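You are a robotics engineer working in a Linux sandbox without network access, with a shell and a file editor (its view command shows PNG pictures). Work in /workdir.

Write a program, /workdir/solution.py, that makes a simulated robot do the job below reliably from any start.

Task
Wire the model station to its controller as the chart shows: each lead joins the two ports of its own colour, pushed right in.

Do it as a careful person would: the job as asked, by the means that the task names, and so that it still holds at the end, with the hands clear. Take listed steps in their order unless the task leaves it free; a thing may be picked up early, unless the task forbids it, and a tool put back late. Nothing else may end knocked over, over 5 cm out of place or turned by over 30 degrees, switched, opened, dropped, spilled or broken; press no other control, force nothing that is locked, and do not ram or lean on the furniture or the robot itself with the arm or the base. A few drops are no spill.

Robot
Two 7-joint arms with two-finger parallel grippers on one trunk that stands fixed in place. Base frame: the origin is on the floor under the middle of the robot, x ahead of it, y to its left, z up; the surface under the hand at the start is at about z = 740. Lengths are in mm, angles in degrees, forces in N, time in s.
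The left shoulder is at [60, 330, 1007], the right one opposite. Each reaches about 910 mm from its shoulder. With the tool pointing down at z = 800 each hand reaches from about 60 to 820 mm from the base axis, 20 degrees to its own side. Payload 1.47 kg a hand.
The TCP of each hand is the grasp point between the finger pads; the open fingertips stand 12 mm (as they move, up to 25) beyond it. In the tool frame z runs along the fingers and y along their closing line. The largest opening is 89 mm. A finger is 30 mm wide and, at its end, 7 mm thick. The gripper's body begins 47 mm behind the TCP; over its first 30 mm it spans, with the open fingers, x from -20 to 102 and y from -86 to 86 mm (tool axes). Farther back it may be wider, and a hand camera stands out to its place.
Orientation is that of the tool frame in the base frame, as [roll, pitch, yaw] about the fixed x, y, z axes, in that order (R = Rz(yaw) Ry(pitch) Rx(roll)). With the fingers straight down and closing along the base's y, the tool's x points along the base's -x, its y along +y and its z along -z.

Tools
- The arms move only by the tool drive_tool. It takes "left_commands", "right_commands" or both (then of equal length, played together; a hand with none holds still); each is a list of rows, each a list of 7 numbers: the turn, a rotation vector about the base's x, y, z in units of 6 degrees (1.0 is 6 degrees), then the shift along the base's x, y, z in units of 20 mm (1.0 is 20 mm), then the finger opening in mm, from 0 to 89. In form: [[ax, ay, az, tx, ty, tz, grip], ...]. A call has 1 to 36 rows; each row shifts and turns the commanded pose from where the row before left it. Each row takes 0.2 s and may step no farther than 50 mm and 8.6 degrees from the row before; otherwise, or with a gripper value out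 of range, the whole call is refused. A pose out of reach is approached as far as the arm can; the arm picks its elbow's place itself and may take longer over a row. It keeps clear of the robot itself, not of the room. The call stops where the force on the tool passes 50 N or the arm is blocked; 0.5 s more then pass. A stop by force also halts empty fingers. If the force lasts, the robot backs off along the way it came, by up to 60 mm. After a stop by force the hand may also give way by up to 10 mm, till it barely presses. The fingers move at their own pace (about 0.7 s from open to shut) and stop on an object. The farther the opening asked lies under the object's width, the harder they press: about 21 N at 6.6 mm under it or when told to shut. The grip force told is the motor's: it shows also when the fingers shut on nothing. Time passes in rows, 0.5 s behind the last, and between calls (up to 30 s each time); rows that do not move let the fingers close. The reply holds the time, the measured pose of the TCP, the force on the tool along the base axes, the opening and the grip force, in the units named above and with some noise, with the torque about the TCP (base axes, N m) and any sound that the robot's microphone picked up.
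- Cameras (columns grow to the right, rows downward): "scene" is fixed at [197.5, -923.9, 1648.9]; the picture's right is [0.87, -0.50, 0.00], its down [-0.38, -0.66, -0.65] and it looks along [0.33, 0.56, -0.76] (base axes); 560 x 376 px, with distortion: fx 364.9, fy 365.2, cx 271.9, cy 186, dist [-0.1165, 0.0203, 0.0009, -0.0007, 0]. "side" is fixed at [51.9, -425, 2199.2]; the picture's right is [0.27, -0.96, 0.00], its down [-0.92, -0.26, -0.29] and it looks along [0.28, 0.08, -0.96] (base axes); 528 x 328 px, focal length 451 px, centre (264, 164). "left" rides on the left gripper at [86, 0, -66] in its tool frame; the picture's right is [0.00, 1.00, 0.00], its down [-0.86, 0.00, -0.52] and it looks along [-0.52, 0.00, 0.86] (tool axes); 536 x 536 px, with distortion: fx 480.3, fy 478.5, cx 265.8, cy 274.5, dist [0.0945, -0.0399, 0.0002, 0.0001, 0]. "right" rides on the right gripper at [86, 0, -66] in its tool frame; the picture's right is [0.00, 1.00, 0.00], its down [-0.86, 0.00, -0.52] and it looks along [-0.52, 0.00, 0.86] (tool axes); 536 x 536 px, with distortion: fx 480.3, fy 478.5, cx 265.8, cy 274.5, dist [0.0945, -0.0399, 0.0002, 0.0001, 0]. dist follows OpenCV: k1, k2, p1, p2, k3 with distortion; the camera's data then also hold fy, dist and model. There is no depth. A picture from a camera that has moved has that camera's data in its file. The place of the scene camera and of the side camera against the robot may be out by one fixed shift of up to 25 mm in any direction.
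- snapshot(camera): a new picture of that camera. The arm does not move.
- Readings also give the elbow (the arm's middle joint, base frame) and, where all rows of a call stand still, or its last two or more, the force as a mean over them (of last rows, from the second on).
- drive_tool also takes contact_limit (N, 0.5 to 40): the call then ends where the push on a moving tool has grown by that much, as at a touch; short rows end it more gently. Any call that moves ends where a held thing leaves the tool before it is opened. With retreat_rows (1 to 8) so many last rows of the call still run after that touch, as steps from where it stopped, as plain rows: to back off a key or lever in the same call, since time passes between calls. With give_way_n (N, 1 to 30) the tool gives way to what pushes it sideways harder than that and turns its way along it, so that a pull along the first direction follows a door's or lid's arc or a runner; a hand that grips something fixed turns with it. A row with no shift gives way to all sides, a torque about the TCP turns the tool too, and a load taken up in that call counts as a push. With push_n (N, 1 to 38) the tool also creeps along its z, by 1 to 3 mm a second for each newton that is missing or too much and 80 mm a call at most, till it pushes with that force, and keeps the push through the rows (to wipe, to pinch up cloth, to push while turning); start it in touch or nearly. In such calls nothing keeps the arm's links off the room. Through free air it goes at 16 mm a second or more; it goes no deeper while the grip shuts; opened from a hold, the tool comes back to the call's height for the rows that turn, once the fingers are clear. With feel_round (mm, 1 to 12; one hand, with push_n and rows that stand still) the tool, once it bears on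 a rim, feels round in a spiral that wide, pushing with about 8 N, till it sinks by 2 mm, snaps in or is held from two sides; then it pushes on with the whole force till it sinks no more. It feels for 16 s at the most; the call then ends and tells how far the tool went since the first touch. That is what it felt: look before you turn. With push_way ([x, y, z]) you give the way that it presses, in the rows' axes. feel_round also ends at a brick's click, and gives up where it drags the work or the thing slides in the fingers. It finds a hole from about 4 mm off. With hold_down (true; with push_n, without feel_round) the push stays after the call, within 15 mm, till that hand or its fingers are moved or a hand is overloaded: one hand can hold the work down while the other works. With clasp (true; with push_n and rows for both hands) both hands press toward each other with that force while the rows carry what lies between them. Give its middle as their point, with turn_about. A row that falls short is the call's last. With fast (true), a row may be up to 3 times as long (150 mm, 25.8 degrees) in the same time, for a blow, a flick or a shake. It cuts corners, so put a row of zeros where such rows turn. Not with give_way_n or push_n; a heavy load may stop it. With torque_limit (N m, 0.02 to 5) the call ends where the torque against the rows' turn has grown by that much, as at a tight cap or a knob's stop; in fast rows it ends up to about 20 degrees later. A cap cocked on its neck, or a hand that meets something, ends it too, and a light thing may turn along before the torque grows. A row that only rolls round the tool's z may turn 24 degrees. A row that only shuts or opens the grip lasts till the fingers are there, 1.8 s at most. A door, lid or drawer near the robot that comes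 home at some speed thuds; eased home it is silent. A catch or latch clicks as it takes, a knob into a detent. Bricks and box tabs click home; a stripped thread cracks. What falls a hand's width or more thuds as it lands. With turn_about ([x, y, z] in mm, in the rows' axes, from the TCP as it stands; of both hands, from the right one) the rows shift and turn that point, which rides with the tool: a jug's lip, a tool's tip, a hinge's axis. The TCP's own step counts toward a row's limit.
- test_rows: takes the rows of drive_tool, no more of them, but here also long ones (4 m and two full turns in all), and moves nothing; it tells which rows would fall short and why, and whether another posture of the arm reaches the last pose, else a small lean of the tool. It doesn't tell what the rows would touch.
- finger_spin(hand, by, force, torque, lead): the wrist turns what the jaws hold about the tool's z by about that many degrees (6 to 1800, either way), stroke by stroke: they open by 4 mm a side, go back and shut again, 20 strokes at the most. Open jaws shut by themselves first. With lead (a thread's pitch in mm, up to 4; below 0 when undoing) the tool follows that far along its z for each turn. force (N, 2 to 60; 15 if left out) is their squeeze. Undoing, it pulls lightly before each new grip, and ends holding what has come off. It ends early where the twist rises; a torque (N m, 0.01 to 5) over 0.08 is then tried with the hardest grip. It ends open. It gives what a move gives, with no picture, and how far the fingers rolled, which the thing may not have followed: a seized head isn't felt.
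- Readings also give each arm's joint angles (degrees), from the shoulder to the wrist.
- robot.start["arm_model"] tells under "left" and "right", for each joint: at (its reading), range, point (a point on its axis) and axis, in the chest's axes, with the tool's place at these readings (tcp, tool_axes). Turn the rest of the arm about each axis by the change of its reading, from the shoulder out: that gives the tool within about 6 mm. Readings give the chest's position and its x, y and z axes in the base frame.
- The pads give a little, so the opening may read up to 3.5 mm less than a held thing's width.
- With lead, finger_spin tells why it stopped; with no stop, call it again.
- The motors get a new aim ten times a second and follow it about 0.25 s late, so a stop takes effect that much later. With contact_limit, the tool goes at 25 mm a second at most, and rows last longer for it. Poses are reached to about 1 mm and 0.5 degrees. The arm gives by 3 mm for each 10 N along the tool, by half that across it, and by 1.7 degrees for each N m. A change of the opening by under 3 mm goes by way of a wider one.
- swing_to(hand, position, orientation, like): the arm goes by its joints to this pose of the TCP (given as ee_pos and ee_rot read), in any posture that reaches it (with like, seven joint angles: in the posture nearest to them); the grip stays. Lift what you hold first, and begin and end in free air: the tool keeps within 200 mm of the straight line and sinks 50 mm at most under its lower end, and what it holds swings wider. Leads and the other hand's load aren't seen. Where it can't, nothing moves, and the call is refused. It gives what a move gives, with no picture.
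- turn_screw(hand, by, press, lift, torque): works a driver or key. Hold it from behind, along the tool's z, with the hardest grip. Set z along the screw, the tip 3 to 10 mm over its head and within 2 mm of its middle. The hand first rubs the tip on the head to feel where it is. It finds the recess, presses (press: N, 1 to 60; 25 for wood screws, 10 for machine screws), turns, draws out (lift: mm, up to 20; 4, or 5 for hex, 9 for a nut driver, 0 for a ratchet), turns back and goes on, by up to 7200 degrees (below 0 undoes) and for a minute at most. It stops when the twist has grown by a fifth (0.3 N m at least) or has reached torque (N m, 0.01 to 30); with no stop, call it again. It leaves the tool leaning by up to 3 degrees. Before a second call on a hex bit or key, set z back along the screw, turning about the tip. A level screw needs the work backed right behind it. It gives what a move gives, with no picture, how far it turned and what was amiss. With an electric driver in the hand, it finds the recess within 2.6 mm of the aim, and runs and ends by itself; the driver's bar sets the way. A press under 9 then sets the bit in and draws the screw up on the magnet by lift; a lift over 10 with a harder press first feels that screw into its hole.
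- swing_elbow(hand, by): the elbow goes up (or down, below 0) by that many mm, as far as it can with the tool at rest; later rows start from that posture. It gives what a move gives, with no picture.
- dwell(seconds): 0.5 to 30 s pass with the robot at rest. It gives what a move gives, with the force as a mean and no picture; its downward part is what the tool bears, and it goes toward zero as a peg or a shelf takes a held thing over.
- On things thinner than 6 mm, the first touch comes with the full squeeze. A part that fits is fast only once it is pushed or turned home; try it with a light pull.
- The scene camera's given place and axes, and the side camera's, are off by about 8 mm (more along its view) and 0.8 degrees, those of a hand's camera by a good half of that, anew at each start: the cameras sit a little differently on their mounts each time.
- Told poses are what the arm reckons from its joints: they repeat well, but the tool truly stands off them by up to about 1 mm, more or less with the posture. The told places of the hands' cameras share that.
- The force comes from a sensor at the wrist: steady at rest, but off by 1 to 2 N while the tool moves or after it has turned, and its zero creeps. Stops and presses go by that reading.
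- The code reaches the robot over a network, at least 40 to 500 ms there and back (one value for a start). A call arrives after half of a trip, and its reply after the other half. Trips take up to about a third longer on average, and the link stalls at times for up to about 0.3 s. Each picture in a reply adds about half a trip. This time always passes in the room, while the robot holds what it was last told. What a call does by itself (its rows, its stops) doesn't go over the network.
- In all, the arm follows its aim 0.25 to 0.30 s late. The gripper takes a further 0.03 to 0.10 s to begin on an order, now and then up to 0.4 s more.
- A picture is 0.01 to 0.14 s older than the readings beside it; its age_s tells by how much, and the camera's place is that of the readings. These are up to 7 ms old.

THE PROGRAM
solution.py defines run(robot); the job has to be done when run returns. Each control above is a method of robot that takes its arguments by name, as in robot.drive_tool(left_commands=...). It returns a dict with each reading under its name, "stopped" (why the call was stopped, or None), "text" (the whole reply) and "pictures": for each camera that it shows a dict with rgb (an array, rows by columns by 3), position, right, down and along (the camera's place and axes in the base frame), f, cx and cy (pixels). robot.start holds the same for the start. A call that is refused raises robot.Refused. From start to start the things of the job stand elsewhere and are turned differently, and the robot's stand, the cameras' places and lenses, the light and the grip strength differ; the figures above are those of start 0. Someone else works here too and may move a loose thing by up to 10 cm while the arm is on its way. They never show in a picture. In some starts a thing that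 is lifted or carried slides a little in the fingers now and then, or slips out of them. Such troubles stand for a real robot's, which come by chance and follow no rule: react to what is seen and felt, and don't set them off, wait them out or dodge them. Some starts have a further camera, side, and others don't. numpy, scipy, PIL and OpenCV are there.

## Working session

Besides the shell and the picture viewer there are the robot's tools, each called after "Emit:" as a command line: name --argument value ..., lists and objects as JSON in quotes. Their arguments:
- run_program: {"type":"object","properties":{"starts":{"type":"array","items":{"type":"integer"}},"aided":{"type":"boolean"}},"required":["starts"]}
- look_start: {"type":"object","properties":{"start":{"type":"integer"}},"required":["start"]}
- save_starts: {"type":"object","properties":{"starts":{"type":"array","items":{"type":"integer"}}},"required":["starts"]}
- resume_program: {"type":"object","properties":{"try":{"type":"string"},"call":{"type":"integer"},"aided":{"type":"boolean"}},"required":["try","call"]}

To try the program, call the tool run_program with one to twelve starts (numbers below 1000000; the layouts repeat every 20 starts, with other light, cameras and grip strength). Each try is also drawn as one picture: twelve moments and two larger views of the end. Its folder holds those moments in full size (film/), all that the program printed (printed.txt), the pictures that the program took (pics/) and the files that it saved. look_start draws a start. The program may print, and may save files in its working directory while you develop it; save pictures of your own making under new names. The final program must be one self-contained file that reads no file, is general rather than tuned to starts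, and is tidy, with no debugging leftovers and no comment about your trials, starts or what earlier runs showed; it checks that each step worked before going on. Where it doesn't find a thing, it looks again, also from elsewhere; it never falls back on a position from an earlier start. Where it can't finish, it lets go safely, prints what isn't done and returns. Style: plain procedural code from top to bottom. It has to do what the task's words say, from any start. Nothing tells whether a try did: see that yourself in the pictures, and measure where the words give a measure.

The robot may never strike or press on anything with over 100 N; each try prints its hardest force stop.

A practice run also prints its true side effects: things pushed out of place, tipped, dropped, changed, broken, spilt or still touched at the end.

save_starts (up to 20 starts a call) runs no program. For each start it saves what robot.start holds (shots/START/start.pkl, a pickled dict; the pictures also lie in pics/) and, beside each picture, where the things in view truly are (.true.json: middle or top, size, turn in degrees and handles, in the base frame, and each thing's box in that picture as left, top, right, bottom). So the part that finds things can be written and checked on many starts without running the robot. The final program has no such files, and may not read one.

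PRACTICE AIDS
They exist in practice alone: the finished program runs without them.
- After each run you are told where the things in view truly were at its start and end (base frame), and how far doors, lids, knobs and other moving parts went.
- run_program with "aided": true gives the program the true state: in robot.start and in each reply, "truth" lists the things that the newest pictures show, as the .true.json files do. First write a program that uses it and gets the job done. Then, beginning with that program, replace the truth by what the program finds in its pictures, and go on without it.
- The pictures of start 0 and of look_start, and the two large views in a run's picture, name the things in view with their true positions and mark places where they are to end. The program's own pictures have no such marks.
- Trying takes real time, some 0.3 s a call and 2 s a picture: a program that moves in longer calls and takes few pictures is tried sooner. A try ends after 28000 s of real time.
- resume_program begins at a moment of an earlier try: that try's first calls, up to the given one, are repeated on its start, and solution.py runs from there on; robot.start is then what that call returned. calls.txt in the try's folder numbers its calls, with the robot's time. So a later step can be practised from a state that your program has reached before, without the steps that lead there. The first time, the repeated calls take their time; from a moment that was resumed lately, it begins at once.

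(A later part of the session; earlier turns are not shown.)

```bash
cd /workdir && cat parts/a_* parts/b_* parts/c_* 
```

```text
"""Wire a model station to its controller: six leads, twelve plugs, each into the port of its colour."""
from contextlib import suppress
from itertools import product
from types import SimpleNamespace

import cv2
import numpy as np
from scipy import fft, ndimage
from scipy.optimize import linear_sum_assignment
from scipy.sparse.csgraph import dijkstra
from scipy.spatial.distance import cdist
from scipy.spatial.transform import Rotation

HANDS = ("right", "left")
COLOURS = ("red", "black", "yellow", "green", "white", "blue")
TABLE_Z = 740.0
TRAVEL_Z = TABLE_Z + 140
UP = np.array([0.0, 0.0, 1.0])


# ---------------------------------------------------------------- geometry

def turn(axis, degrees):
    return Rotation.from_euler(axis, degrees, degrees=True).as_matrix()


def way(heading):
    """Level unit vector with this heading."""
    return np.array([np.cos(np.radians(heading)), np.sin(np.radians(heading)), 0.0])


def heading_of(vector):
    return float(np.degrees(np.arctan2(vector[1], vector[0])))


def wrap(degrees):
    return (degrees + 180) % 360 - 180


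def at_height(place, height):
    return np.array([place[0], place[1], height])


def tool_axes(heading, tilt=0.0, roll=0.0):
    """Fingers down, camera looking along the heading; tilt swings the fingers toward the heading, roll across it."""
    return turn("z", heading) @ turn("x", roll) @ turn("y", -tilt) @ np.diag([-1.0, 1.0, -1.0])


def robust_fit(misfit, values):
    """Values that make the misfits small, with little weight on misfits well over one."""
    values = np.array(values, float)
    for step in range(12):
        off = misfit(values)
        if step % 6 == 0:
            slope = np.array([misfit(values + nudge) - off for nudge in 0.01 * np.eye(len(values))]).T / 0.01
        weighted = slope.T / np.sqrt(1 + (off / 1.5) ** 2)
        values -= np.linalg.solve(weighted @ slope + 1e-6 * np.eye(len(values)), weighted @ off)
    return values


def correlate(layers, kernels):
    """Every square kernel slid over every layer; the layers wrap round at their borders."""
    height, width = layers.shape[-2:]
    shape = (fft.next_fast_len(height, True), fft.next_fast_len(width, True))
    spectra = fft.rfft2(layers, shape)[None] * np.conj(fft.rfft2(kernels, shape))[:, None]
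    half = kernels.shape[-1] // 2
    return np.roll(fft.irfft2(spectra, shape), (half, half), (2, 3))[..., :height, :width]

# ---------------------------------------------------------------- arms

SIDE = {"right": 1, "left": -1}
OPEN = 89.0


def command(rig, control, **arguments):
    reply = getattr(rig.robot, control)(**arguments)
    rig.now.update(reply)
    return reply


def position_of(rig, hand):
    return np.array(rig.now[hand + "_ee_pos"], float)


def axes_of(rig, hand):
    return turn("xyz", rig.now[hand + "_ee_rot"])


def force_on(rig, hand):
    return np.array(rig.now[hand + "_ft_force"], float)


def width_of(rig, hand):
    return rig.now[hand + "_width"]


def shoulder_of(rig, hand):
    return np.array(rig.model[hand]["point"][0])


def arm_pose(rig, hand, angles):
    """The TCP and the tool's axes at these joint angles, and how they change with each angle."""
    model = rig.model[hand]
    pivots, spindles = np.array(model["point"]), np.array(model["axis"])
    turns = Rotation.from_rotvec(spindles * (angles - model["at"])[:, None], degrees=True).as_matrix()
    axes, origin = np.array(rig.now["chest axes"]).T, np.array(rig.now["chest position"])
    for joint in range(7):
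        pivot = pivots[joint].copy()
        pivots[joint], spindles[joint] = origin + axes @ pivot, axes @ spindles[joint]
        axes = axes @ turns[joint]
        origin = pivots[joint] - axes @ pivot
    position = origin + axes @ model["tcp"]
    slope = np.radians(np.hstack([np.cross(spindles, position - pivots), 200 * spindles]).T)
    return position, axes @ np.array(model["tool_axes"]).T, slope


def reach_for(rig, hand, position, wanted, angles, locked):
    """Joint angles for a pose, found from a guess while one joint stays as it is; None if there are none."""
    free = np.arange(7) != locked
    angles = np.array(angles, float)
    for _ in range(30):
        reached, axes, slope = arm_pose(rig, hand, angles)
        off = np.append(position - reached, 200 * Rotation.from_matrix(wanted @ axes.T).as_rotvec())
        if np.linalg.norm(off) < 0.5:
            return angles
        change = np.linalg.solve(slope[:, free].T @ slope[:, free] + 0.001 * np.eye(6), slope[:, free].T @ off)
        angles[free] += change * min(1, 15 / np.abs(change).max())
    return None


def posture(rig, hand, position, heading, tilt=0.0):
    """Easy joint angles for a pose and their strain, or None. Headings a full turn apart wind the wrist differently.
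    The elbow stays upright unless it has to lean to keep the last joint off its stop."""
    model = rig.model[hand]
    low, high = np.array(model["range"]).T
    low[3] = max(low[3], 25)
    bearing = heading_of(position - shoulder_of(rig, hand))
    spin = SIDE[hand] * (bearing - heading + 180)
    if abs(spin) > high[6] + 30:
        return None
    wanted = tool_axes(heading, tilt)
    angles = reach_for(rig, hand, position, wanted, [SIDE[hand] * bearing, 0, 0, 110, 0, 60, spin], 2)
    lean = 0.0 if angles is None else angles[6] - np.clip(angles[6], low[6] + 12, high[6] - 12)
    if lean:
        ahead = 1 if angles[1] > 0 else -1
        twist = ahead * np.degrees(np.arctan2(1.5 * lean, abs(angles[1])))
        guess = angles + [twist, ahead * abs(lean), -twist, 0, lean, 0, -lean]
        angles = reach_for(rig, hand, position, wanted, guess, 6)
    if angles is None or (angles < low + 5).any() or (angles > high - 5).any():
        return None
    excess = (angles - np.clip(angles, low + 18, high - 18))[:6]
    return SimpleNamespace(angles=angles, strain=3 * (abs(lean) + np.abs(excess).sum()))


def windings(heading):
    return [wrap(heading) + turns for turns in (-360, 0, 360)]


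def easiest_winding(rig, hand, position, heading, tilt=0.0):
    """The winding of a heading that this hand takes most easily from where it is, or None."""
    spin = rig.now[hand + "_joint angles"][6]
    options = [(posture(rig, hand, position, wound, tilt), wound) for wound in windings(heading)]
    options = [(found.strain + 0.2 * abs(found.angles[6] - spin), wound) for found, wound in options if found]
    return min(options)[1] if options else None


def drive(rig, hand, position, axes=None, opening=None, step=25.0, **options):
    """Move the tool in a straight line; tells whether it got there without a stop."""
    if opening is not None:
        rig.opening[hand] = float(opening)
    shift = position - position_of(rig, hand)
    spin = np.zeros(3) if axes is None else Rotation.from_matrix(axes @ axes_of(rig, hand).T).as_rotvec(degrees=True)
    count = int(min(36, 1 + max(np.linalg.norm(shift) / step, np.linalg.norm(spin) / 6)))
    row = [*(spin / count / 6).tolist(), *(shift / count / 20).tolist(), rig.opening[hand]]
    return not command(rig, "drive_tool", **{hand + "_commands": [row] * count}, **options)["stopped"]


def keep_still(rig, hand, rows=1, opening=None, **options):
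    if opening is not None:
        rig.opening[hand] = float(opening)
    return command(rig, "drive_tool", **{hand + "_commands": [[0.0] * 6 + [rig.opening[hand]]] * rows}, **options)


def draw(rig, hand, position):
    """Move a hand that holds a cable, short leg by short leg, and stop as soon as the cable drags on something."""
    start, slack = position_of(rig, hand), force_on(rig, hand)
    for point in np.linspace(start, position, 2 + int(np.linalg.norm(position - start) / 60))[1:]:
        if not drive(rig, hand, point, step=5, contact_limit=4) or np.linalg.norm(force_on(rig, hand) - slack) > 4:
            return False
    return True


def rise(rig, hand, height):
    position = position_of(rig, hand)
    if position[2] < height - 15:
        drive(rig, hand, at_height(position, height))


def swing_like(rig, hand, position, axes, angles):
    orientation = Rotation.from_matrix(axes).as_euler("xyz", degrees=True)
    command(rig, "swing_to", hand=hand, position=position.tolist(), orientation=orientation.tolist(),
            like=angles.tolist())
    return np.linalg.norm(position_of(rig, hand) - position) < 10


def swing(rig, hand, position, heading, tilt=0.0):
    """Take the tool through free air to a pose with this winding, in two halves if need be; tells whether it got there."""
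    found = posture(rig, hand, position, heading, tilt)
    if not found:
        return False
    mirrored = wrap(found.angles * [1, -1, 1, 1, 1, 1, 1] + [180, 0, 180, 0, 0, 0, 0])
    twins = [found.angles] + [mirrored] * bool(np.abs(mirrored[:3]).max() < 140)
    twins.sort(key=lambda angles: np.abs(angles - rig.now[hand + "_joint angles"]).sum())
    for angles, in_halves in product(twins, (False, True)):
        with suppress(rig.robot.Refused):
            if in_halves:
                halfway = (angles + rig.now[hand + "_joint angles"]) / 2
                middle, axes, _ = arm_pose(rig, hand, halfway)
                middle[2] = max(middle[2], position[2], position_of(rig, hand)[2])
                swing_like(rig, hand, middle, axes, halfway)
            return swing_like(rig, hand, position, tool_axes(heading, tilt), angles)
    return False


def park(rig, hand):
    """Put an arm away, high up at its own side."""
    place = np.array([250.0, -560.0 * SIDE[hand], TABLE_Z + 340])
    if np.linalg.norm(position_of(rig, hand) - place) > 20:
        rise(rig, hand, TRAVEL_Z)
        swing(rig, hand, place, 30 if hand == "right" else 120)


def take_turn(rig, hand):
    """Make room for one arm to work."""
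    park(rig, "left" if hand == "right" else "right")
    rise(rig, hand, TRAVEL_Z)



# ---------------------------------------------------------------- cameras

def make_view(picture, error=np.zeros(6)):
    """A picture with its camera; error is the mount's shift (mm) and turn (degrees) in camera axes."""
    axes = np.array([picture["right"], picture["down"], picture["along"]], float).T
    axes = Rotation.from_matrix(axes).as_matrix()
    return SimpleNamespace(
        picture=picture, rgb=picture["rgb"],
        place=np.array(picture["position"], float) + axes @ error[:3],
        axes=axes @ Rotation.from_rotvec(error[3:], degrees=True).as_matrix(),
        focal=np.array([picture["f"], picture.get("fy", picture["f"])]),
        centre=np.array([picture["cx"], picture["cy"]]),
        dist=np.array(picture.get("dist", np.zeros(5)), float))


def project(view, points):
    """Pixels of points in the base frame; points far outside the view land outside the picture."""
    local = (np.asarray(points, float) - view.place) @ view.axes
    flat = np.clip(local[..., :2] / np.maximum(local[..., 2:], 1e-3), -0.9, 0.9)
    x, y = flat[..., 0], flat[..., 1]
    k1, k2, p1, p2, k3 = view.dist
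    r2 = x * x + y * y
    gain = 1 + r2 * (k1 + r2 * (k2 + r2 * k3))
    bent = np.stack([x * gain + 2 * p1 * x * y + p2 * (r2 + 2 * x * x),
                     y * gain + 2 * p2 * x * y + p1 * (r2 + 2 * y * y)], -1)
    return bent * view.focal + view.centre


def sight(view, pixel):
    """Direction in the base frame in which a pixel looks."""
    lens = np.array([[view.focal[0], 0, view.centre[0]], [0, view.focal[1], view.centre[1]], [0, 0, 1]])
    flat = cv2.undistortPoints(np.array(pixel, float).reshape(1, 1, 2), lens, view.dist).ravel()
    return view.axes @ np.append(flat, 1.0)


def meet(view, pixel, point, normal):
    """Where a pixel's line of sight meets a plane."""
    ray = sight(view, pixel)
    return view.place + ray * ((point - view.place) @ normal) / (ray @ normal)


def sample(image, pixels, outside=0.0):
    """Interpolated values of an image at an array of pixels."""
    pixels = np.asarray(pixels, np.float32)
    grid = pixels.reshape(pixels.shape[0], -1, 2)
    values = cv2.remap(np.asarray(image, np.float32), grid, None, cv2.INTER_LINEAR, borderValue=(outside,) * 4)
    return values.reshape(pixels.shape[:-1] + image.shape[2:])


def log_colour(rgb, blur=0.6):
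    return np.log(cv2.GaussianBlur(rgb.astype(np.float32), (0, 0), blur) + 8.0)


def in_tool_frame(picture, position, axes):
    """The same picture with its camera given in the tool's frame."""
    local = {name: axes.T @ np.array(picture[name]) for name in ("right", "down", "along")}
    return {**picture, **local, "position": axes.T @ (np.array(picture["position"]) - position)}


def finger_outline(opening):
    """Points on three straight edges of each open finger, and points just off the finger beside them."""
    steps = np.linspace(0, 1, 9)[:, None]
    points = []
    for side in (-1, 1):
        pad = side * opening / 2
        for first, last, outward in (
                ([10, pad, 11.2], [-10, pad, 11.2], [0, 0, 1]),
                ([-14.5, pad, 6], [-14.5, pad, -9], [-1, 0, 0]),
                ([15, pad + side * 3.0, 11.6], [15, pad + side * 5.5, 11.6], [0, 0, 1])):
            edge = np.array(first) + steps * (np.array(last) - np.array(first))
            along = (edge[-1] - edge[0]) / np.linalg.norm(edge[-1] - edge[0])
            points.append(np.stack([edge, edge + along, edge + outward], 1))
    return np.concatenate(points)


def find_fingers(mount, images, opening):
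    """Where the edges of the open fingers show: their points in the tool frame, pixels and normals."""
    bright = log_colour(np.percentile(images, 75, axis=0), 0.7).mean(2)
    outline = finger_outline(opening)
    view = make_view(mount)
    pixels = project(view, outline)
    normals = (pixels[:, 1] - pixels[:, 0])[:, ::-1] * [1, -1]
    normals *= np.sign(((pixels[:, 2] - pixels[:, 0]) * normals).sum(1, keepdims=True))
    normals /= np.linalg.norm(normals, axis=1, keepdims=True)
    shift = np.zeros(3)
    for reach, step, gap in ((14, 1.0, 4.0), (1.5, 0.25, 1.5)):
        span = np.arange(-reach, reach + 0.01, step)
        shifts = shift + np.stack(np.meshgrid(span, span, span), -1).reshape(-1, 3)
        pixels = project(view, outline[:, 0] - shifts[:, None])
        inner = sample(bright, pixels - gap * normals, 9.0)
        contrast = np.clip(sample(bright, pixels + gap * normals) - inner, 0, 0.7)
        shift = shifts[contrast.sum(1).argmax()]
    pixels = project(view, outline[:, 0] - shift)
    offsets = np.arange(-4, 4.01, 0.25)
    profile = np.exp(sample(bright, pixels[:, None] + offsets[:, None] * normals[:, None]))
    rise = np.maximum(np.gradient(profile, axis=1), 0) ** 3
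    clear = profile[:, -3:].mean(1) > 1.4 * profile[:, :3].mean(1)
    found = pixels + normals * ((rise @ offsets) / (rise.sum(1) + 1e-9))[:, None]
    return SimpleNamespace(mount=mount, points=outline[clear, 0], pixels=found[clear], normals=normals[clear])


def finger_misfit(fingers, error):
    """How badly a mount error explains the fingers' edges, with a pull toward small errors."""
    off = ((project(make_view(fingers.mount, error), fingers.points) - fingers.pixels) * fingers.normals).sum(1)
    return np.concatenate([off / 1.0, error[:3] / 6.0, error[3:] / 0.3])
```

```bash
cd /workdir && cat parts/d_* parts/e_* 
```

```text
# ---------------------------------------------------------------- ports

DISC = 11.0
PORT_Z = TABLE_Z + 40
BOXES = ("controller", "station")
DISC_LOOKS = {"red": (0.85, 0.04, -0.95), "black": (0, -0.04, -1.26), "yellow": (0.12, 1.03, -0.63),
              "green": (-0.65, 0.4, -0.9), "white": (-0.06, -0.14, -0.05), "blue": (-0.35, -0.69, -0.75)}


def face_picture(view, middle, heading, half_width, half_height, scale):
    """The view laid out on the upright plane through middle that faces against the heading."""
    across = np.arange(-half_width, half_width + 1e-6, scale)
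    height = np.arange(-half_height, half_height + 1e-6, scale)
    points = middle + across[None, :, None] * way(heading + 90) + height[:, None, None] * UP
    pixels = project(view, points)
    return sample(log_colour(view.rgb), pixels, np.nan), points


def roundness(image, scale, radius):
    """For each pixel, the share of the colour variation around it that depends on the distance alone."""
    unseen = np.isnan(image[..., 0])
    layers = np.nan_to_num(image - np.nanmean(image, (0, 1))).transpose(2, 0, 1)
    layers = np.concatenate([layers, (layers ** 2).sum(0, keepdims=True), unseen[None]]).astype(np.float32)
    size = int(radius / scale) + 1
    distance = np.hypot(*np.mgrid[-size:size + 1, -size:size + 1]) * scale
    rings = np.array([np.floor(distance) == inner for inner in range(int(radius))], np.float32)
    shares = rings.sum((1, 2)) / rings.sum()
    means = correlate(layers, rings / rings.sum((1, 2), keepdims=True))
    mean = np.tensordot(shares, means, 1)
    explained = np.tensordot(shares, ((means[:, :3] - mean[:3]) ** 2).sum(1), 1)
    score = explained / (mean[3] - (mean[:3] ** 2).sum(0) + 0.01) * (mean[4] < 0.001)
    return np.pad(score[size:-size, size:-size], size)


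def spot_discs(view, distances):
    """The ports that a view shows, looked for at about these distances ahead of the robot."""
    spots = []
    for x in distances:
        middle = np.array([x, view.place[1], PORT_Z])
        image, points = face_picture(view, middle, 0, 280, 45, 1.0)
        if np.isnan(image).all():
            continue
        score = roundness(image, 1.0, DISC + 3)
        for row, column in zip(*np.nonzero((score == ndimage.maximum_filter(score, 21)) & (score > 0.4))):
            spots.append((score[row, column], meet(view, project(view, points[row, column]), middle, UP)))
    kept = []
    for score, place in sorted(spots, key=lambda spot: -spot[0]):
        if all(np.linalg.norm(place - other) > 15 for other in kept):
            kept.append(place)
    return list(filter(None, [measure_disc(view, place, 0, 3) for place in kept]))


def measure_disc(view, place, heading, reach):
    """The port near place: its pixel and place, how round it is, and its colour alone and against the box; or None."""
    scale = 0.5
    half = DISC + 3 + reach
    if np.abs(project(view, place) - view.centre).max() > view.centre.max():
        return None
    image, points = face_picture(view, place, heading, half, half, scale)
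    if np.isnan(image).mean() > 0.3:
        return None
    score = roundness(image, scale, DISC + 2)
    row, column = np.unravel_index(score.argmax(), score.shape)
    around = score[row - 1:row + 2, column - 1:column + 2]
    if score.max() < 0.5 or around.size < 9 or around.min() <= 0:
        return None
    rise, shift = [(line[0] - line[2]) / (2 * (line[0] - 2 * line[1] + line[2])) for line in (around[:, 1], around[1])]
    middle = points[row, column] + scale * (rise * UP + shift * way(heading + 90))
    distance = np.linalg.norm(points - middle, axis=2)
    colour = np.median(image[(distance > 4) & (distance < 8.5)], 0)
    face = np.nanmedian(image[(distance > DISC + 1.5) & (distance < DISC + 3)], 0)
    pixel = project(view, middle)
    return SimpleNamespace(pixel=pixel, place=meet(view, pixel, place, UP), score=float(score.max()),
                           look=look_of(colour), contrast=look_of(colour - face))


def port_row(spots):
    """The largest set of evenly spaced spots on one line across the table, from left to right."""
    spots = np.array(spots).reshape(-1, 3)
    row = []
    for heading in np.arange(-20, 20.1, 1.0):
        depth, across = spots @ way(heading), spots @ way(heading + 90)
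        for level in depth:
            near = np.nonzero(np.abs(depth - level) < 9)[0]
            near = near[np.argsort(-across[near])]
            groups = np.split(near, np.nonzero(-np.diff(across[near]) > 18)[0] + 1)
            if len(groups) > len(row):
                row = [spots[group].mean(0) for group in groups]
    if len(row) < 2:
        return np.array(row)
    gaps = cdist(row, row)
    return np.array(row)[np.abs(gaps - np.median(np.diag(gaps, 1))).min(1) < 8]


def row_heading(places):
    slope = np.polyfit(places[:, 1], places[:, 0], 1)[0]
    return -float(np.degrees(np.arctan(slope)))


def fit_ports(pictures, fingers, error, places, doubt):
    """Adjust the camera's mount error, and the ports' places by about doubt, to all sightings of the ports."""
    prior = places
    for reach in (7, 3):
        heading = row_heading(places)
        discs = [[measure_disc(make_view(picture, error), place, heading, reach) for place in places]
                 for picture in pictures]
        seen = np.array([[disc is not None for disc in row] for row in discs])
        pixels = np.array([disc.pixel for row in discs for disc in row if disc]).reshape(-1, 2)

        def misfit(values):
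            points = values[6:].reshape(-1, 3)
            shown = np.array([project(make_view(picture, values[:6]), points) for picture in pictures])
            depth = points @ way(row_heading(points))
            return np.concatenate([(shown[seen] - pixels).ravel() / 0.7, finger_misfit(fingers, values[:6]),
                                   (depth - depth.mean()) / 0.5, (points - prior).ravel() / doubt])

        fit = robust_fit(misfit, np.append(error, places))
        error, places = fit[:6], fit[6:].reshape(-1, 3)
    return error, places, list(zip(*discs))


def look_of(colour):
    """Log red/green, log green/blue and log brightness."""
    return np.append(tint_of(colour), colour.mean())


def name_ports(places, sightings):
    """Each port under its box and colour; the colours of a box are told apart among themselves."""
    known = np.array([DISC_LOOKS[colour] for colour in COLOURS])
    sightings = [list(filter(None, discs)) for discs in sightings]
    looks = np.array([np.median([disc.look for disc in discs], 0) for discs in sightings])
    ports = {}
    for box, members in zip(BOXES, np.split(np.arange(len(places)), 2)):
        unlike = cdist(looks[members] - looks[members].mean(0), known - known.mean(0), "sqeuclidean")
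        for member, index in zip(members, linear_sum_assignment(unlike)[1]):
            ports[box, COLOURS[index]] = SimpleNamespace(
                place=places[member], score=max(disc.score for disc in sightings[member]),
                contrast=np.median([disc.contrast for disc in sightings[member]], 0))
    return ports


def resembles(disc, port):
    return np.linalg.norm(disc.contrast - port.contrast) < 0.55


def match_ports(ports, discs):
    """The ports' places, moved as a whole if the discs show that the board has moved."""
    places = np.array([port.place for port in ports])
    alike = np.array([[resembles(disc, port) for port in ports] for disc in discs])
    shown = np.array([disc.place for disc in discs])

    def misfit(moved):
        return (np.where(alike, cdist(shown, moved), np.inf).min(1).clip(max=8) ** 2).sum()

    options = [(places - places[port]) @ turn("z", angle).T + shown[disc]
               for angle in sorted(np.arange(-30, 30.1, 0.5), key=abs) for disc, port in np.argwhere(alike)]
    best = min([places] + options, key=misfit)
    return best if misfit(best) < 0.5 * misfit(places) - 20 else places


# ---------------------------------------------------------------- leads

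PLUG_Z = TABLE_Z + 6
BODY = (-17.5, 11.5)      # ends of a plug's body along its pin's way, from the plug's middle
HALF_PLUG = 25.5
CABLE = 540.0
HALF_WIDTH = 6.0
GRIP = 9.0                # the TCP's place behind the middle of a held plug
FINGER = 7.0
FREE, AMONG_CABLES, BLOCKED = range(3)
TINTS = {"table": (0, 0), "plain": (-0.15, -0.24), "red": (0.6, -0.15), "yellow": (0, 0.75),
         "green": (-0.75, 0.2), "blue": (-0.42, -0.62)}     # log red/green and log green/blue against the table's


def tint_of(image):
    return image[..., :2] - image[..., 1:]


def grown(mask, radius):
    """A mask widened by so many pixels."""
    return cv2.distanceTransform(np.uint8(~mask), cv2.DIST_L2, 5) <= radius


def local_mean(values, mask, radius):
    blurred = [cv2.blur(cv2.blur(np.float32(layer), (radius, radius)), (radius, radius))
               for layer in (np.where(mask, values, 0), mask)]
    return blurred[0] / np.maximum(blurred[1], 1e-4)


def top_picture(view, blinds=()):
    """The view laid out at the height of lying plugs, one pixel to the millimetre, and the place of its first pixel.
    Each blind is a set of points whose hull is left out."""
    image = log_colour(view.rgb)
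    height, width = image.shape[:2]
    image[int(0.9 * height):] = np.nan
    for points in blinds:
        hull = cv2.convexHull(np.int32(project(view, points)))
        image[cv2.fillConvexPoly(np.zeros((height, width), np.uint8), hull, 1) > 0] = np.nan
    level = np.array([0, 0, PLUG_Z])
    corners = np.array([meet(view, (u, v), level, UP)[:2] for u in (0, width) for v in (0, 0.9 * height)])
    origin, end = np.floor(corners.min(0)) - 35, corners.max(0) + 35
    y, x = np.mgrid[origin[1]:end[1], origin[0]:end[0]]
    return sample(image, project(view, np.stack([x, y, np.full_like(x, PLUG_Z)], -1)), np.nan), origin


def read_table(image, origin, table_tint):
    """Which places of a top picture are table, and which show each colour of lead."""
    seen = ~np.isnan(image[..., 0])
    tint = cv2.GaussianBlur(np.nan_to_num(tint_of(image) - table_tint), (0, 0), 0.7)
    light = np.nan_to_num(image.mean(2))
    redder, yellower = cv2.GaussianBlur(tint, (0, 0), 1.5).transpose(2, 0, 1)
    bare = seen & (np.abs(redder - 0.4 * yellower) < 0.06) & (np.abs(yellower) < 0.11)
    bare = grown(~grown(~bare, 4), 4)
    table = seen & ~grown(~grown(bare, 30), 30)
    light -= local_mean(light, bare, 41)
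    tint -= np.stack([local_mean(layer, bare, 41) for layer in tint.transpose(2, 0, 1)], -1)
    nearest = np.argmin([((tint - known) ** 2).sum(2) for known in TINTS.values()], axis=0)
    masks = {name: table & (nearest == index) for index, name in enumerate(TINTS)}
    coloured = masks["red"] | masks["yellow"] | masks["green"] | masks["blue"]
    greyer = -3 * (tint @ [0.53, 0.85])
    white = (light > -0.15) & (greyer + light > 0.6)
    furrow = cv2.morphologyEx(light, cv2.MORPH_BLACKHAT, np.ones((11, 11), np.uint8)) > 0.3
    black = (light < -0.15) & (greyer - light > np.where(furrow & ~grown(white, 3), 0.55, 0.9))
    broad = grown(~grown(~(seen & ~table), 8), 16)
    plain = table & ~grown(coloured, 2.5) & ~broad
    masks["white"], masks["black"] = plain & white, plain & black
    masks = {name: masks[name] for name in COLOURS}
    return SimpleNamespace(origin=origin, seen=seen, table=table, masks=masks,
                           taken=np.any(list(masks.values()), 0) | ~table)


def block(origin, axes, *spans):
    """Points all over the surface of a box that spans so far along three axes."""
    grid = np.stack(np.meshgrid(*[np.linspace(*span, 6) for span in spans]), -1).reshape(-1, 3)
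    return origin + grid @ np.array(axes).T


def finger_blinds(position, axes, opening):
    """Points round each finger."""
    pad, tip = opening / 2 - 2.5, np.interp(opening, [30, OPEN], [27, 14])
    return [np.vstack([block(position, axes, (-17, 17), (side * pad, side * (pad + 12)), (-30, tip)),
                       block(position, axes, (-17, 17), (side * pad, side * (pad + 38)), (-40, tip - 20))])
            for side in (-1, 1)]


def plug_pattern():
    """Points around a plug that points along x, with weights that favour its colour on it and not beside it."""
    along, across = [axis.ravel() for axis in np.mgrid[-45:34:1.5, -10.5:11:1.5]]
    taper = np.interp(along, [-HALF_PLUG - 1, -HALF_PLUG, BODY[0] - 0.1, BODY[0]], [2, 2.5, 4, HALF_WIDTH])
    body = (np.abs(across) < taper) & (along > -HALF_PLUG) & (along < BODY[1] + 1)
    cable = (np.abs(across) < 2) & (along <= -HALF_PLUG)
    ahead = (along > BODY[1] + 2.5) & ((np.abs(across) > 2.5) | (along > HALF_PLUG + 2))
    beside = ((np.abs(across) > taper + 1.5) & (along > -HALF_PLUG - 6)) | ahead
    weights = 0.8 * body / body.sum() + 0.2 * cable / cable.sum() - 1.0 * beside / beside.sum()
    return np.stack([along, across], 1)[weights != 0], weights[weights != 0]


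def placed(points, middles, headings):
    """Points given along and across a heading, for each middle and each heading."""
    cos, sin = np.cos(np.radians(headings))[:, None], np.sin(np.radians(headings))[:, None]
    turned = np.stack([cos * points[:, 0] - sin * points[:, 1], sin * points[:, 0] + cos * points[:, 1]], -1)
    return np.asarray(middles)[:, None, None] + turned


def find_plugs(top, colour):
    """The plugs of a colour that lie on the table, the clearest first."""
    mask = top.masks[colour].copy()
    points, weights = plug_pattern()
    plugs, tried = [], np.zeros_like(mask)
    for _ in range(6):
        depth = cv2.distanceTransform(np.uint8(mask), cv2.DIST_L2, 5)
        thickness = cv2.GaussianBlur(depth, (0, 0), 3) * (depth > 3.4) * ~tried
        if not thickness.any():
            break
        middle = np.array(np.unravel_index(thickness.argmax(), mask.shape)[::-1], float)
        heading, soft = 0.0, cv2.GaussianBlur(np.float32(mask), (0, 0), 1.0)
        for reach, step, swivel, swivel_step in ((15, 3, 180, 10), (3, 1, 9, 3), (1, 0.5, 2, 1)):
            middles = middle + np.mgrid[-reach:reach + 0.01:step, -reach:reach + 0.01:step].reshape(2, -1).T
            headings = heading + np.arange(-swivel, swivel + 0.01, swivel_step)
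            scores = sample(soft, placed(points, middles, headings)) @ weights
            best = np.unravel_index(scores.argmax(), scores.shape)
            middle, heading = middles[best[0]], headings[best[1]]
        outline = footprint(top, middle + top.origin, heading, (-HALF_PLUG, BODY[1] + 3), HALF_WIDTH + 1)
        tried |= outline
        tried[np.unravel_index(thickness.argmax(), mask.shape)] = True
        if scores.max() > 0.69 and top.table[outline].mean() > 0.95:
            mask &= ~outline
            plugs.append(describe_plug(top, colour, np.append(middle + top.origin, PLUG_Z), heading, scores.max()))
    return sorted(plugs, key=lambda plug: -plug.score)


def value_at(top, layer, points):
    """A layer of a top picture read at places on the table; zero outside the picture."""
    return sample(np.float32(layer), np.asarray(points)[None, ..., :2] - top.origin)[0]


def footprint(top, place, heading, length, half_width):
    """Mask of a rectangle that lies along a heading."""
    corners = np.array([[length[0], -half_width], [length[1], -half_width],
                        [length[1], half_width], [length[0], half_width]])
    corners = placed(corners, [place[:2] - top.origin], np.array([heading]))[0, 0]
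    return cv2.fillConvexPoly(np.zeros(top.seen.shape, np.uint8), np.int32(np.round(corners)), 1) > 0


def describe_plug(top, colour, place, heading, score):
    """A plug with how it lies (free, among cables or blocked), how wide the fingers best come down round it,
    and whether the table is clear ahead of it."""
    foreign = np.any([top.masks[other] for other in COLOURS if other != colour], 0)
    others = (foreign | top.masks[colour]) & ~footprint(top, place, heading, (-60, 30), HALF_WIDTH + 3)
    in_way = {opening: others & footprint(top, place, heading, (-GRIP - 16, -GRIP + 16), opening / 2 + FINGER + 1)
              for opening in (30, 24, 20)}
    thick = grown(~grown(~others, 4.5), 5.5)
    opening = min(in_way, key=lambda width: (in_way[width] * (1 + 9 * thick)).sum() // 12)
    covered = (foreign & footprint(top, place, heading, (BODY[0], BODY[1] - 3), 3)).sum() > 10
    state = AMONG_CABLES if in_way[opening].sum() >= 12 else FREE
    if covered or (in_way[opening] & thick).sum() > 12 or score < 0.78:
        state = BLOCKED
    clear_ahead = (others & footprint(top, place, heading, (HALF_PLUG + 4, 62), 18)).sum() < 40
    return SimpleNamespace(colour=colour, place=place, heading=wrap(heading), score=score,
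                           opening=opening, state=state, clear_ahead=clear_ahead)


def trace_of(top, colour):
    """Points every few millimetres along all that shows of a lead."""
    points = np.argwhere(top.masks[colour])[:, ::-1].astype(float)
    samples = points[np.unique(points // 7, axis=0, return_index=True)[1]]
    near = cdist(samples, points) < 5
    return near @ points / near.sum(1, keepdims=True) + top.origin


def cable_spots(top, colour):
    """Places where this colour's cable lies alone, each with its heading and the opening that there is room for."""
    points = np.argwhere(top.masks[colour])[:, ::-1]
    beside = np.mgrid[-17:18:2, -21:22:2].reshape(2, -1).T
    beside = beside[np.abs(beside[:, 1]) > 7]
    taken, spots = np.float32(top.taken), []
    for middle in trace_of(top, colour) - top.origin:
        near = points[np.linalg.norm(points - middle, axis=1) < 13]
        if len(near) < 30:
            continue
        spread, directions = np.linalg.eigh(np.cov(near.T))
        heading = heading_of(directions[:, 1])
        crowd = sample(taken, placed(beside, [middle], np.array([heading])), 1.0).ravel()
        openings = [opening for opening in (24, 14) if crowd[np.abs(beside[:, 1]) < opening / 2 + 10].sum() <= 2]
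        if spread[1] > 40 and spread[0] < 5 and openings:
            spots.append(SimpleNamespace(place=np.append(middle + top.origin, PLUG_Z), heading=heading,
                                         opening=openings[0]))
    return spots


def spots_along(tops, colour, ends):
    """All spots on a cable, each with the end that is nearest along the cable, how far that is,
    and its heading turned toward that end."""
    spots = [spot for top in tops for spot in cable_spots(top, colour)]
    points = np.vstack([[place[:2] for place in [spot.place for spot in spots] + ends]]
                       + [trace_of(top, colour) for top in tops])
    gaps = cdist(points, points) + 0.01
    distances, previous = dijkstra(gaps + 3 * np.maximum(gaps - 16, 0), return_predecessors=True,
                                   indices=len(spots) + np.arange(len(ends)))
    for index, spot in enumerate(spots):
        spot.end = int(distances[:, index].argmin())
        spot.distance, back = distances[spot.end, index], index
        while previous[spot.end, back] >= 0 and gaps[index, back] < 12:
            back = previous[spot.end, back]
        if (points[back] - points[index]) @ way(spot.heading)[:2] < 0:
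            spot.heading = wrap(spot.heading + 180)
    return spots


def room_at(tops, places):
    """How far places on the table are from anything that lies on it, and from its edge."""
    return np.max([value_at(top, cv2.distanceTransform(np.uint8(~top.taken), cv2.DIST_L2, 5), places)
                   for top in tops], 0)


def breaks_in(top, colour):
    """Into how many pieces the leads that lie over this one cut it."""
    sizes = cv2.connectedComponentsWithStats(np.uint8(top.masks[colour]))[2][1:, cv2.CC_STAT_AREA]
    return int((sizes > 80).sum())
```

```bash
cd /workdir && cat parts/f_* 
```

```text
# ---------------------------------------------------------------- looking

CHART_EDGE = 50.0         # the chart stands behind the board, so no farther left than this


def photograph(rig, hand):
    picture = command(rig, "snapshot", camera=hand)["pictures"][hand]
    dev_picture(rig, hand, picture)  # dev
    return picture


def go_look(rig, hand, position, heading, tilt=0.0, winding=None, opening=OPEN):
    """Bring an empty hand to a pose from which to look; tells whether it got there."""
    if winding is None:
        winding = easiest_winding(rig, hand, position, heading, tilt)
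    if winding is None:
        return False
    take_turn(rig, hand)
    if abs(width_of(rig, hand) - opening) > 2:
        keep_still(rig, hand, opening=opening)
    return swing(rig, hand, position, winding, tilt)


def picture_ports(rig, hand, stands):
    """Pictures across the table from these places, each with its camera also in the tool's frame."""
    shots = []
    for x, y in stands:
        if go_look(rig, hand, np.array([x, y, TABLE_Z + 240]), 0, 20):
            picture = photograph(rig, hand)
            shots.append((picture, in_tool_frame(picture, position_of(rig, hand), axes_of(rig, hand))))
    return shots


def sight_fingers(rig, hand, shots):
    """The open fingers as these shots show them, and the error of the camera's mount that they tell."""
    mount = {**shots[0][1], "position": np.mean([local["position"] for _, local in shots], 0)}
    fingers = find_fingers(mount, [picture["rgb"] for picture, _ in shots], width_of(rig, hand))
    return fingers, robust_fit(lambda error: finger_misfit(fingers, error), np.zeros(6))


def survey_ports(rig):
    """Find the twelve ports and calibrate the right hand's camera; tells whether all were found."""
    shots = []
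    for x, shift in ((400, 0), (340, 90), (450, -60)):
        shots += picture_ports(rig, "right", [(x, y + shift) for y in (60, -140, -330, -520, -700)])
        if not shots:
            continue
        pictures = [picture for picture, _ in shots]
        fingers, error = sight_fingers(rig, "right", shots)
        distances = x + np.array([100, 145, 190])
        places = port_row([disc.place for picture in pictures for disc in spot_discs(make_view(picture, error), distances)])
        note("survey", len(places), error)  # dev
        if len(places) == 2 * len(COLOURS):
            rig.errors["right"], places, sightings = fit_ports(pictures, fingers, error, places, 30)
            if all(any(discs) for discs in sightings):
                rig.ports, rig.facing = name_ports(places, sightings), row_heading(places)
                note("ports", rig.errors["right"], rig.facing, {key: port.place.round(1).tolist() for key, port in rig.ports.items()})  # dev
                return True
    return False


def calibrate_left(rig):
    """Calibrate the left hand's camera on its fingers and on the ports."""
    corner = on_board(rig, 0, 0, 0)
    shots = picture_ports(rig, "left", [corner[:2] + shift for shift in ((-110, 110), (-70, 30), (-150, -40))])
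    if shots:
        fingers, error = sight_fingers(rig, "left", shots)
        rig.errors["left"] = fit_ports([picture for picture, _ in shots], fingers, error, port_places(rig), 0.3)[0]
        note("left", error, rig.errors["left"])  # dev


def review_ports(rig):
    """Look along the ports again. Follow the board if it has moved, and reopen each port that shows empty."""
    shots = picture_ports(rig, "right", [on_board(rig, -125, left, 0)[:2] for left in (0, -180, -370, -550)])
    distances = port_places(rig)[:, 0].mean() + np.arange(-90, 91, 45)
    discs = [disc for picture, _ in shots for disc in spot_discs(make_view(picture, rig.errors["right"]), distances)]
    if not discs:
        return
    places = match_ports(list(rig.ports.values()), discs)
    moved = not np.allclose(places, port_places(rig))
    note("review", moved, np.abs(places - port_places(rig)).max(), len(discs))  # dev
    for (key, port), place in zip(rig.ports.items(), places):
        port.place = place
        scores = [disc.score for disc in discs if resembles(disc, port) and np.linalg.norm(disc.place - place) < 8]
        note("   ", key, key in rig.wired, np.round(100 * np.array(scores) / port.score)) if scores else None  # dev
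        if scores and min(scores) > 0.9 * port.score:
            rig.wired.discard(key)
    if moved:
        rig.facing, rig.chart_edge = row_heading(places), CHART_EDGE
        measure_chart(rig)


def port_places(rig):
    return np.array([port.place for port in rig.ports.values()])


def on_board(rig, depth, left, height):
    """The place so far behind the ports, left of the leftmost port and over the table."""
    corner = port_places(rig)[0]
    return np.append(corner[:2], TABLE_Z + height) + depth * way(rig.facing) + left * way(rig.facing + 90)


def board_coordinates(rig, points):
    """How far points lie behind the ports and left of the leftmost port."""
    offsets = np.asarray(points)[..., :2] - on_board(rig, 0, 0, 0)[:2]
    return offsets @ way(rig.facing)[:2], offsets @ way(rig.facing + 90)[:2]


def look_down(rig, hand):
    """What the hand's camera shows of the table from where it is."""
    view = make_view(photograph(rig, hand), rig.errors[hand])
    axes, corner = turn("z", rig.facing), on_board(rig, 0, 0, 0)
    right_end = board_coordinates(rig, port_places(rig))[1].min()
    blinds = finger_blinds(position_of(rig, hand), axes_of(rig, hand), width_of(rig, hand))
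    blinds.append(block(corner, axes, (-23, 96), (53, right_end - 53), (0, 14)))
    blinds.append(block(corner, axes, (-2, 85), (31, right_end - 31), (10, 78)))
    blinds += [block(rig.ports[key].place, axes, (-42, 0), (-9, 9), (-8, 8)) for key in rig.wired]
    image, origin = top_picture(view, blinds)
    depth, left = board_coordinates(rig, np.indices(image.shape[:2])[::-1].transpose(1, 2, 0) + origin)
    seen = ~np.isnan(image[..., 0])
    sure = seen & (depth > -260) & (left < 350) & ((depth < -30) | ((left > 60) & (depth < 300)))
    top = read_table(image, origin, np.median(tint_of(image[sure if sure.sum() > 2000 else seen]), 0))
    dev_top(rig, top)  # dev
    return top


def measure_chart(rig):
    """Find how far to the left the chart behind the board reaches."""
    lefts = np.arange(90, -101, -5)
    band = [[on_board(rig, depth, left, 0) for depth in range(125, 320, 10)] for left in lefts]
    for hand in ("left", "right"):
        if go_look(rig, hand, on_board(rig, 0, 50, 320), rig.facing - 5):
            top = look_down(rig, hand)
            blocked = lefts[value_at(top, top.table, band).min(1) < 0.5]
            rig.chart_edge = min(max(blocked, default=lefts[-1]) + 5, CHART_EDGE)
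            note("chart", rig.chart_edge)  # dev
            return


def viewpoints(rig, round_number):
    """Hands, places and headings from which the whole table is seen, a little different in each round."""
    nudge = ((0, 0, 0), (30, 50, -30), (-30, -50, 20))[round_number % 3]
    for hand, place, heading in (("right", (-165, -190, 310), 90), ("left", (0, 245, 340), 0),
                                 ("right", (-165, 20, 310), 90), ("right", (-165, -560, 310), 90),
                                 ("left", (-60, 330, 340), -30), ("right", (-165, -560, 310), -90)):
        yield hand, on_board(rig, *np.add(place, nudge)), rig.facing + heading


def free_ports(rig, colour):
    return [(box, colour) for box in BOXES if (box, colour) not in rig.wired]


def search(rig, colours, round_number):
    """Look over the table till all loose plugs of one of these leads are seen; in each fourth round, over all of it.
    Gives that lead, the uppermost if there are several; failing that, the one of which most was seen."""
    tops, whole = [], []
    leads = [SimpleNamespace(colour=colour, plugs=[], tops=tops, breaks=0) for colour in colours]
    for hand, position, heading in viewpoints(rig, round_number):
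        if not go_look(rig, hand, position, heading):
            continue
        tops.append(look_down(rig, hand))
        for lead in leads:
            lead.breaks = max(lead.breaks, breaks_in(tops[-1], lead.colour))
            lead.plugs += [plug for plug in find_plugs(tops[-1], lead.colour)
                           if all(np.linalg.norm(plug.place - other.place) > 12 for other in lead.plugs)]
            lead.plugs = sorted(lead.plugs, key=lambda plug: -plug.score)[:len(free_ports(rig, lead.colour))]
        note("search", hand, [(lead.colour, lead.breaks, [(*plug.place[:2].round().astype(int).tolist(), int(plug.heading), round(plug.score, 2), plug.state) for plug in lead.plugs]) for lead in leads if lead.plugs])  # dev
        whole = [lead for lead in leads if len(lead.plugs) == len(free_ports(rig, lead.colour))]
        if whole and round_number % 4 < 3:
            break
    if whole:
        return min(whole, key=lambda lead: (not at_hand(rig, lead),
                                            any(plug.state == BLOCKED for plug in lead.plugs), lead.breaks))
    return max(leads, key=lambda lead: (len(lead.plugs), sum(top.masks[lead.colour].sum() for top in tops)))


def in_front(rig, plug):
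    depth, left = board_coordinates(rig, plug.place)
    return depth < -20 and left < 320


def at_hand(rig, lead):
    """Whether all loose plugs of a lead lie in front of the ports and not far from them."""
    return sum(in_front(rig, plug) for plug in lead.plugs) == len(free_ports(rig, lead.colour))
```

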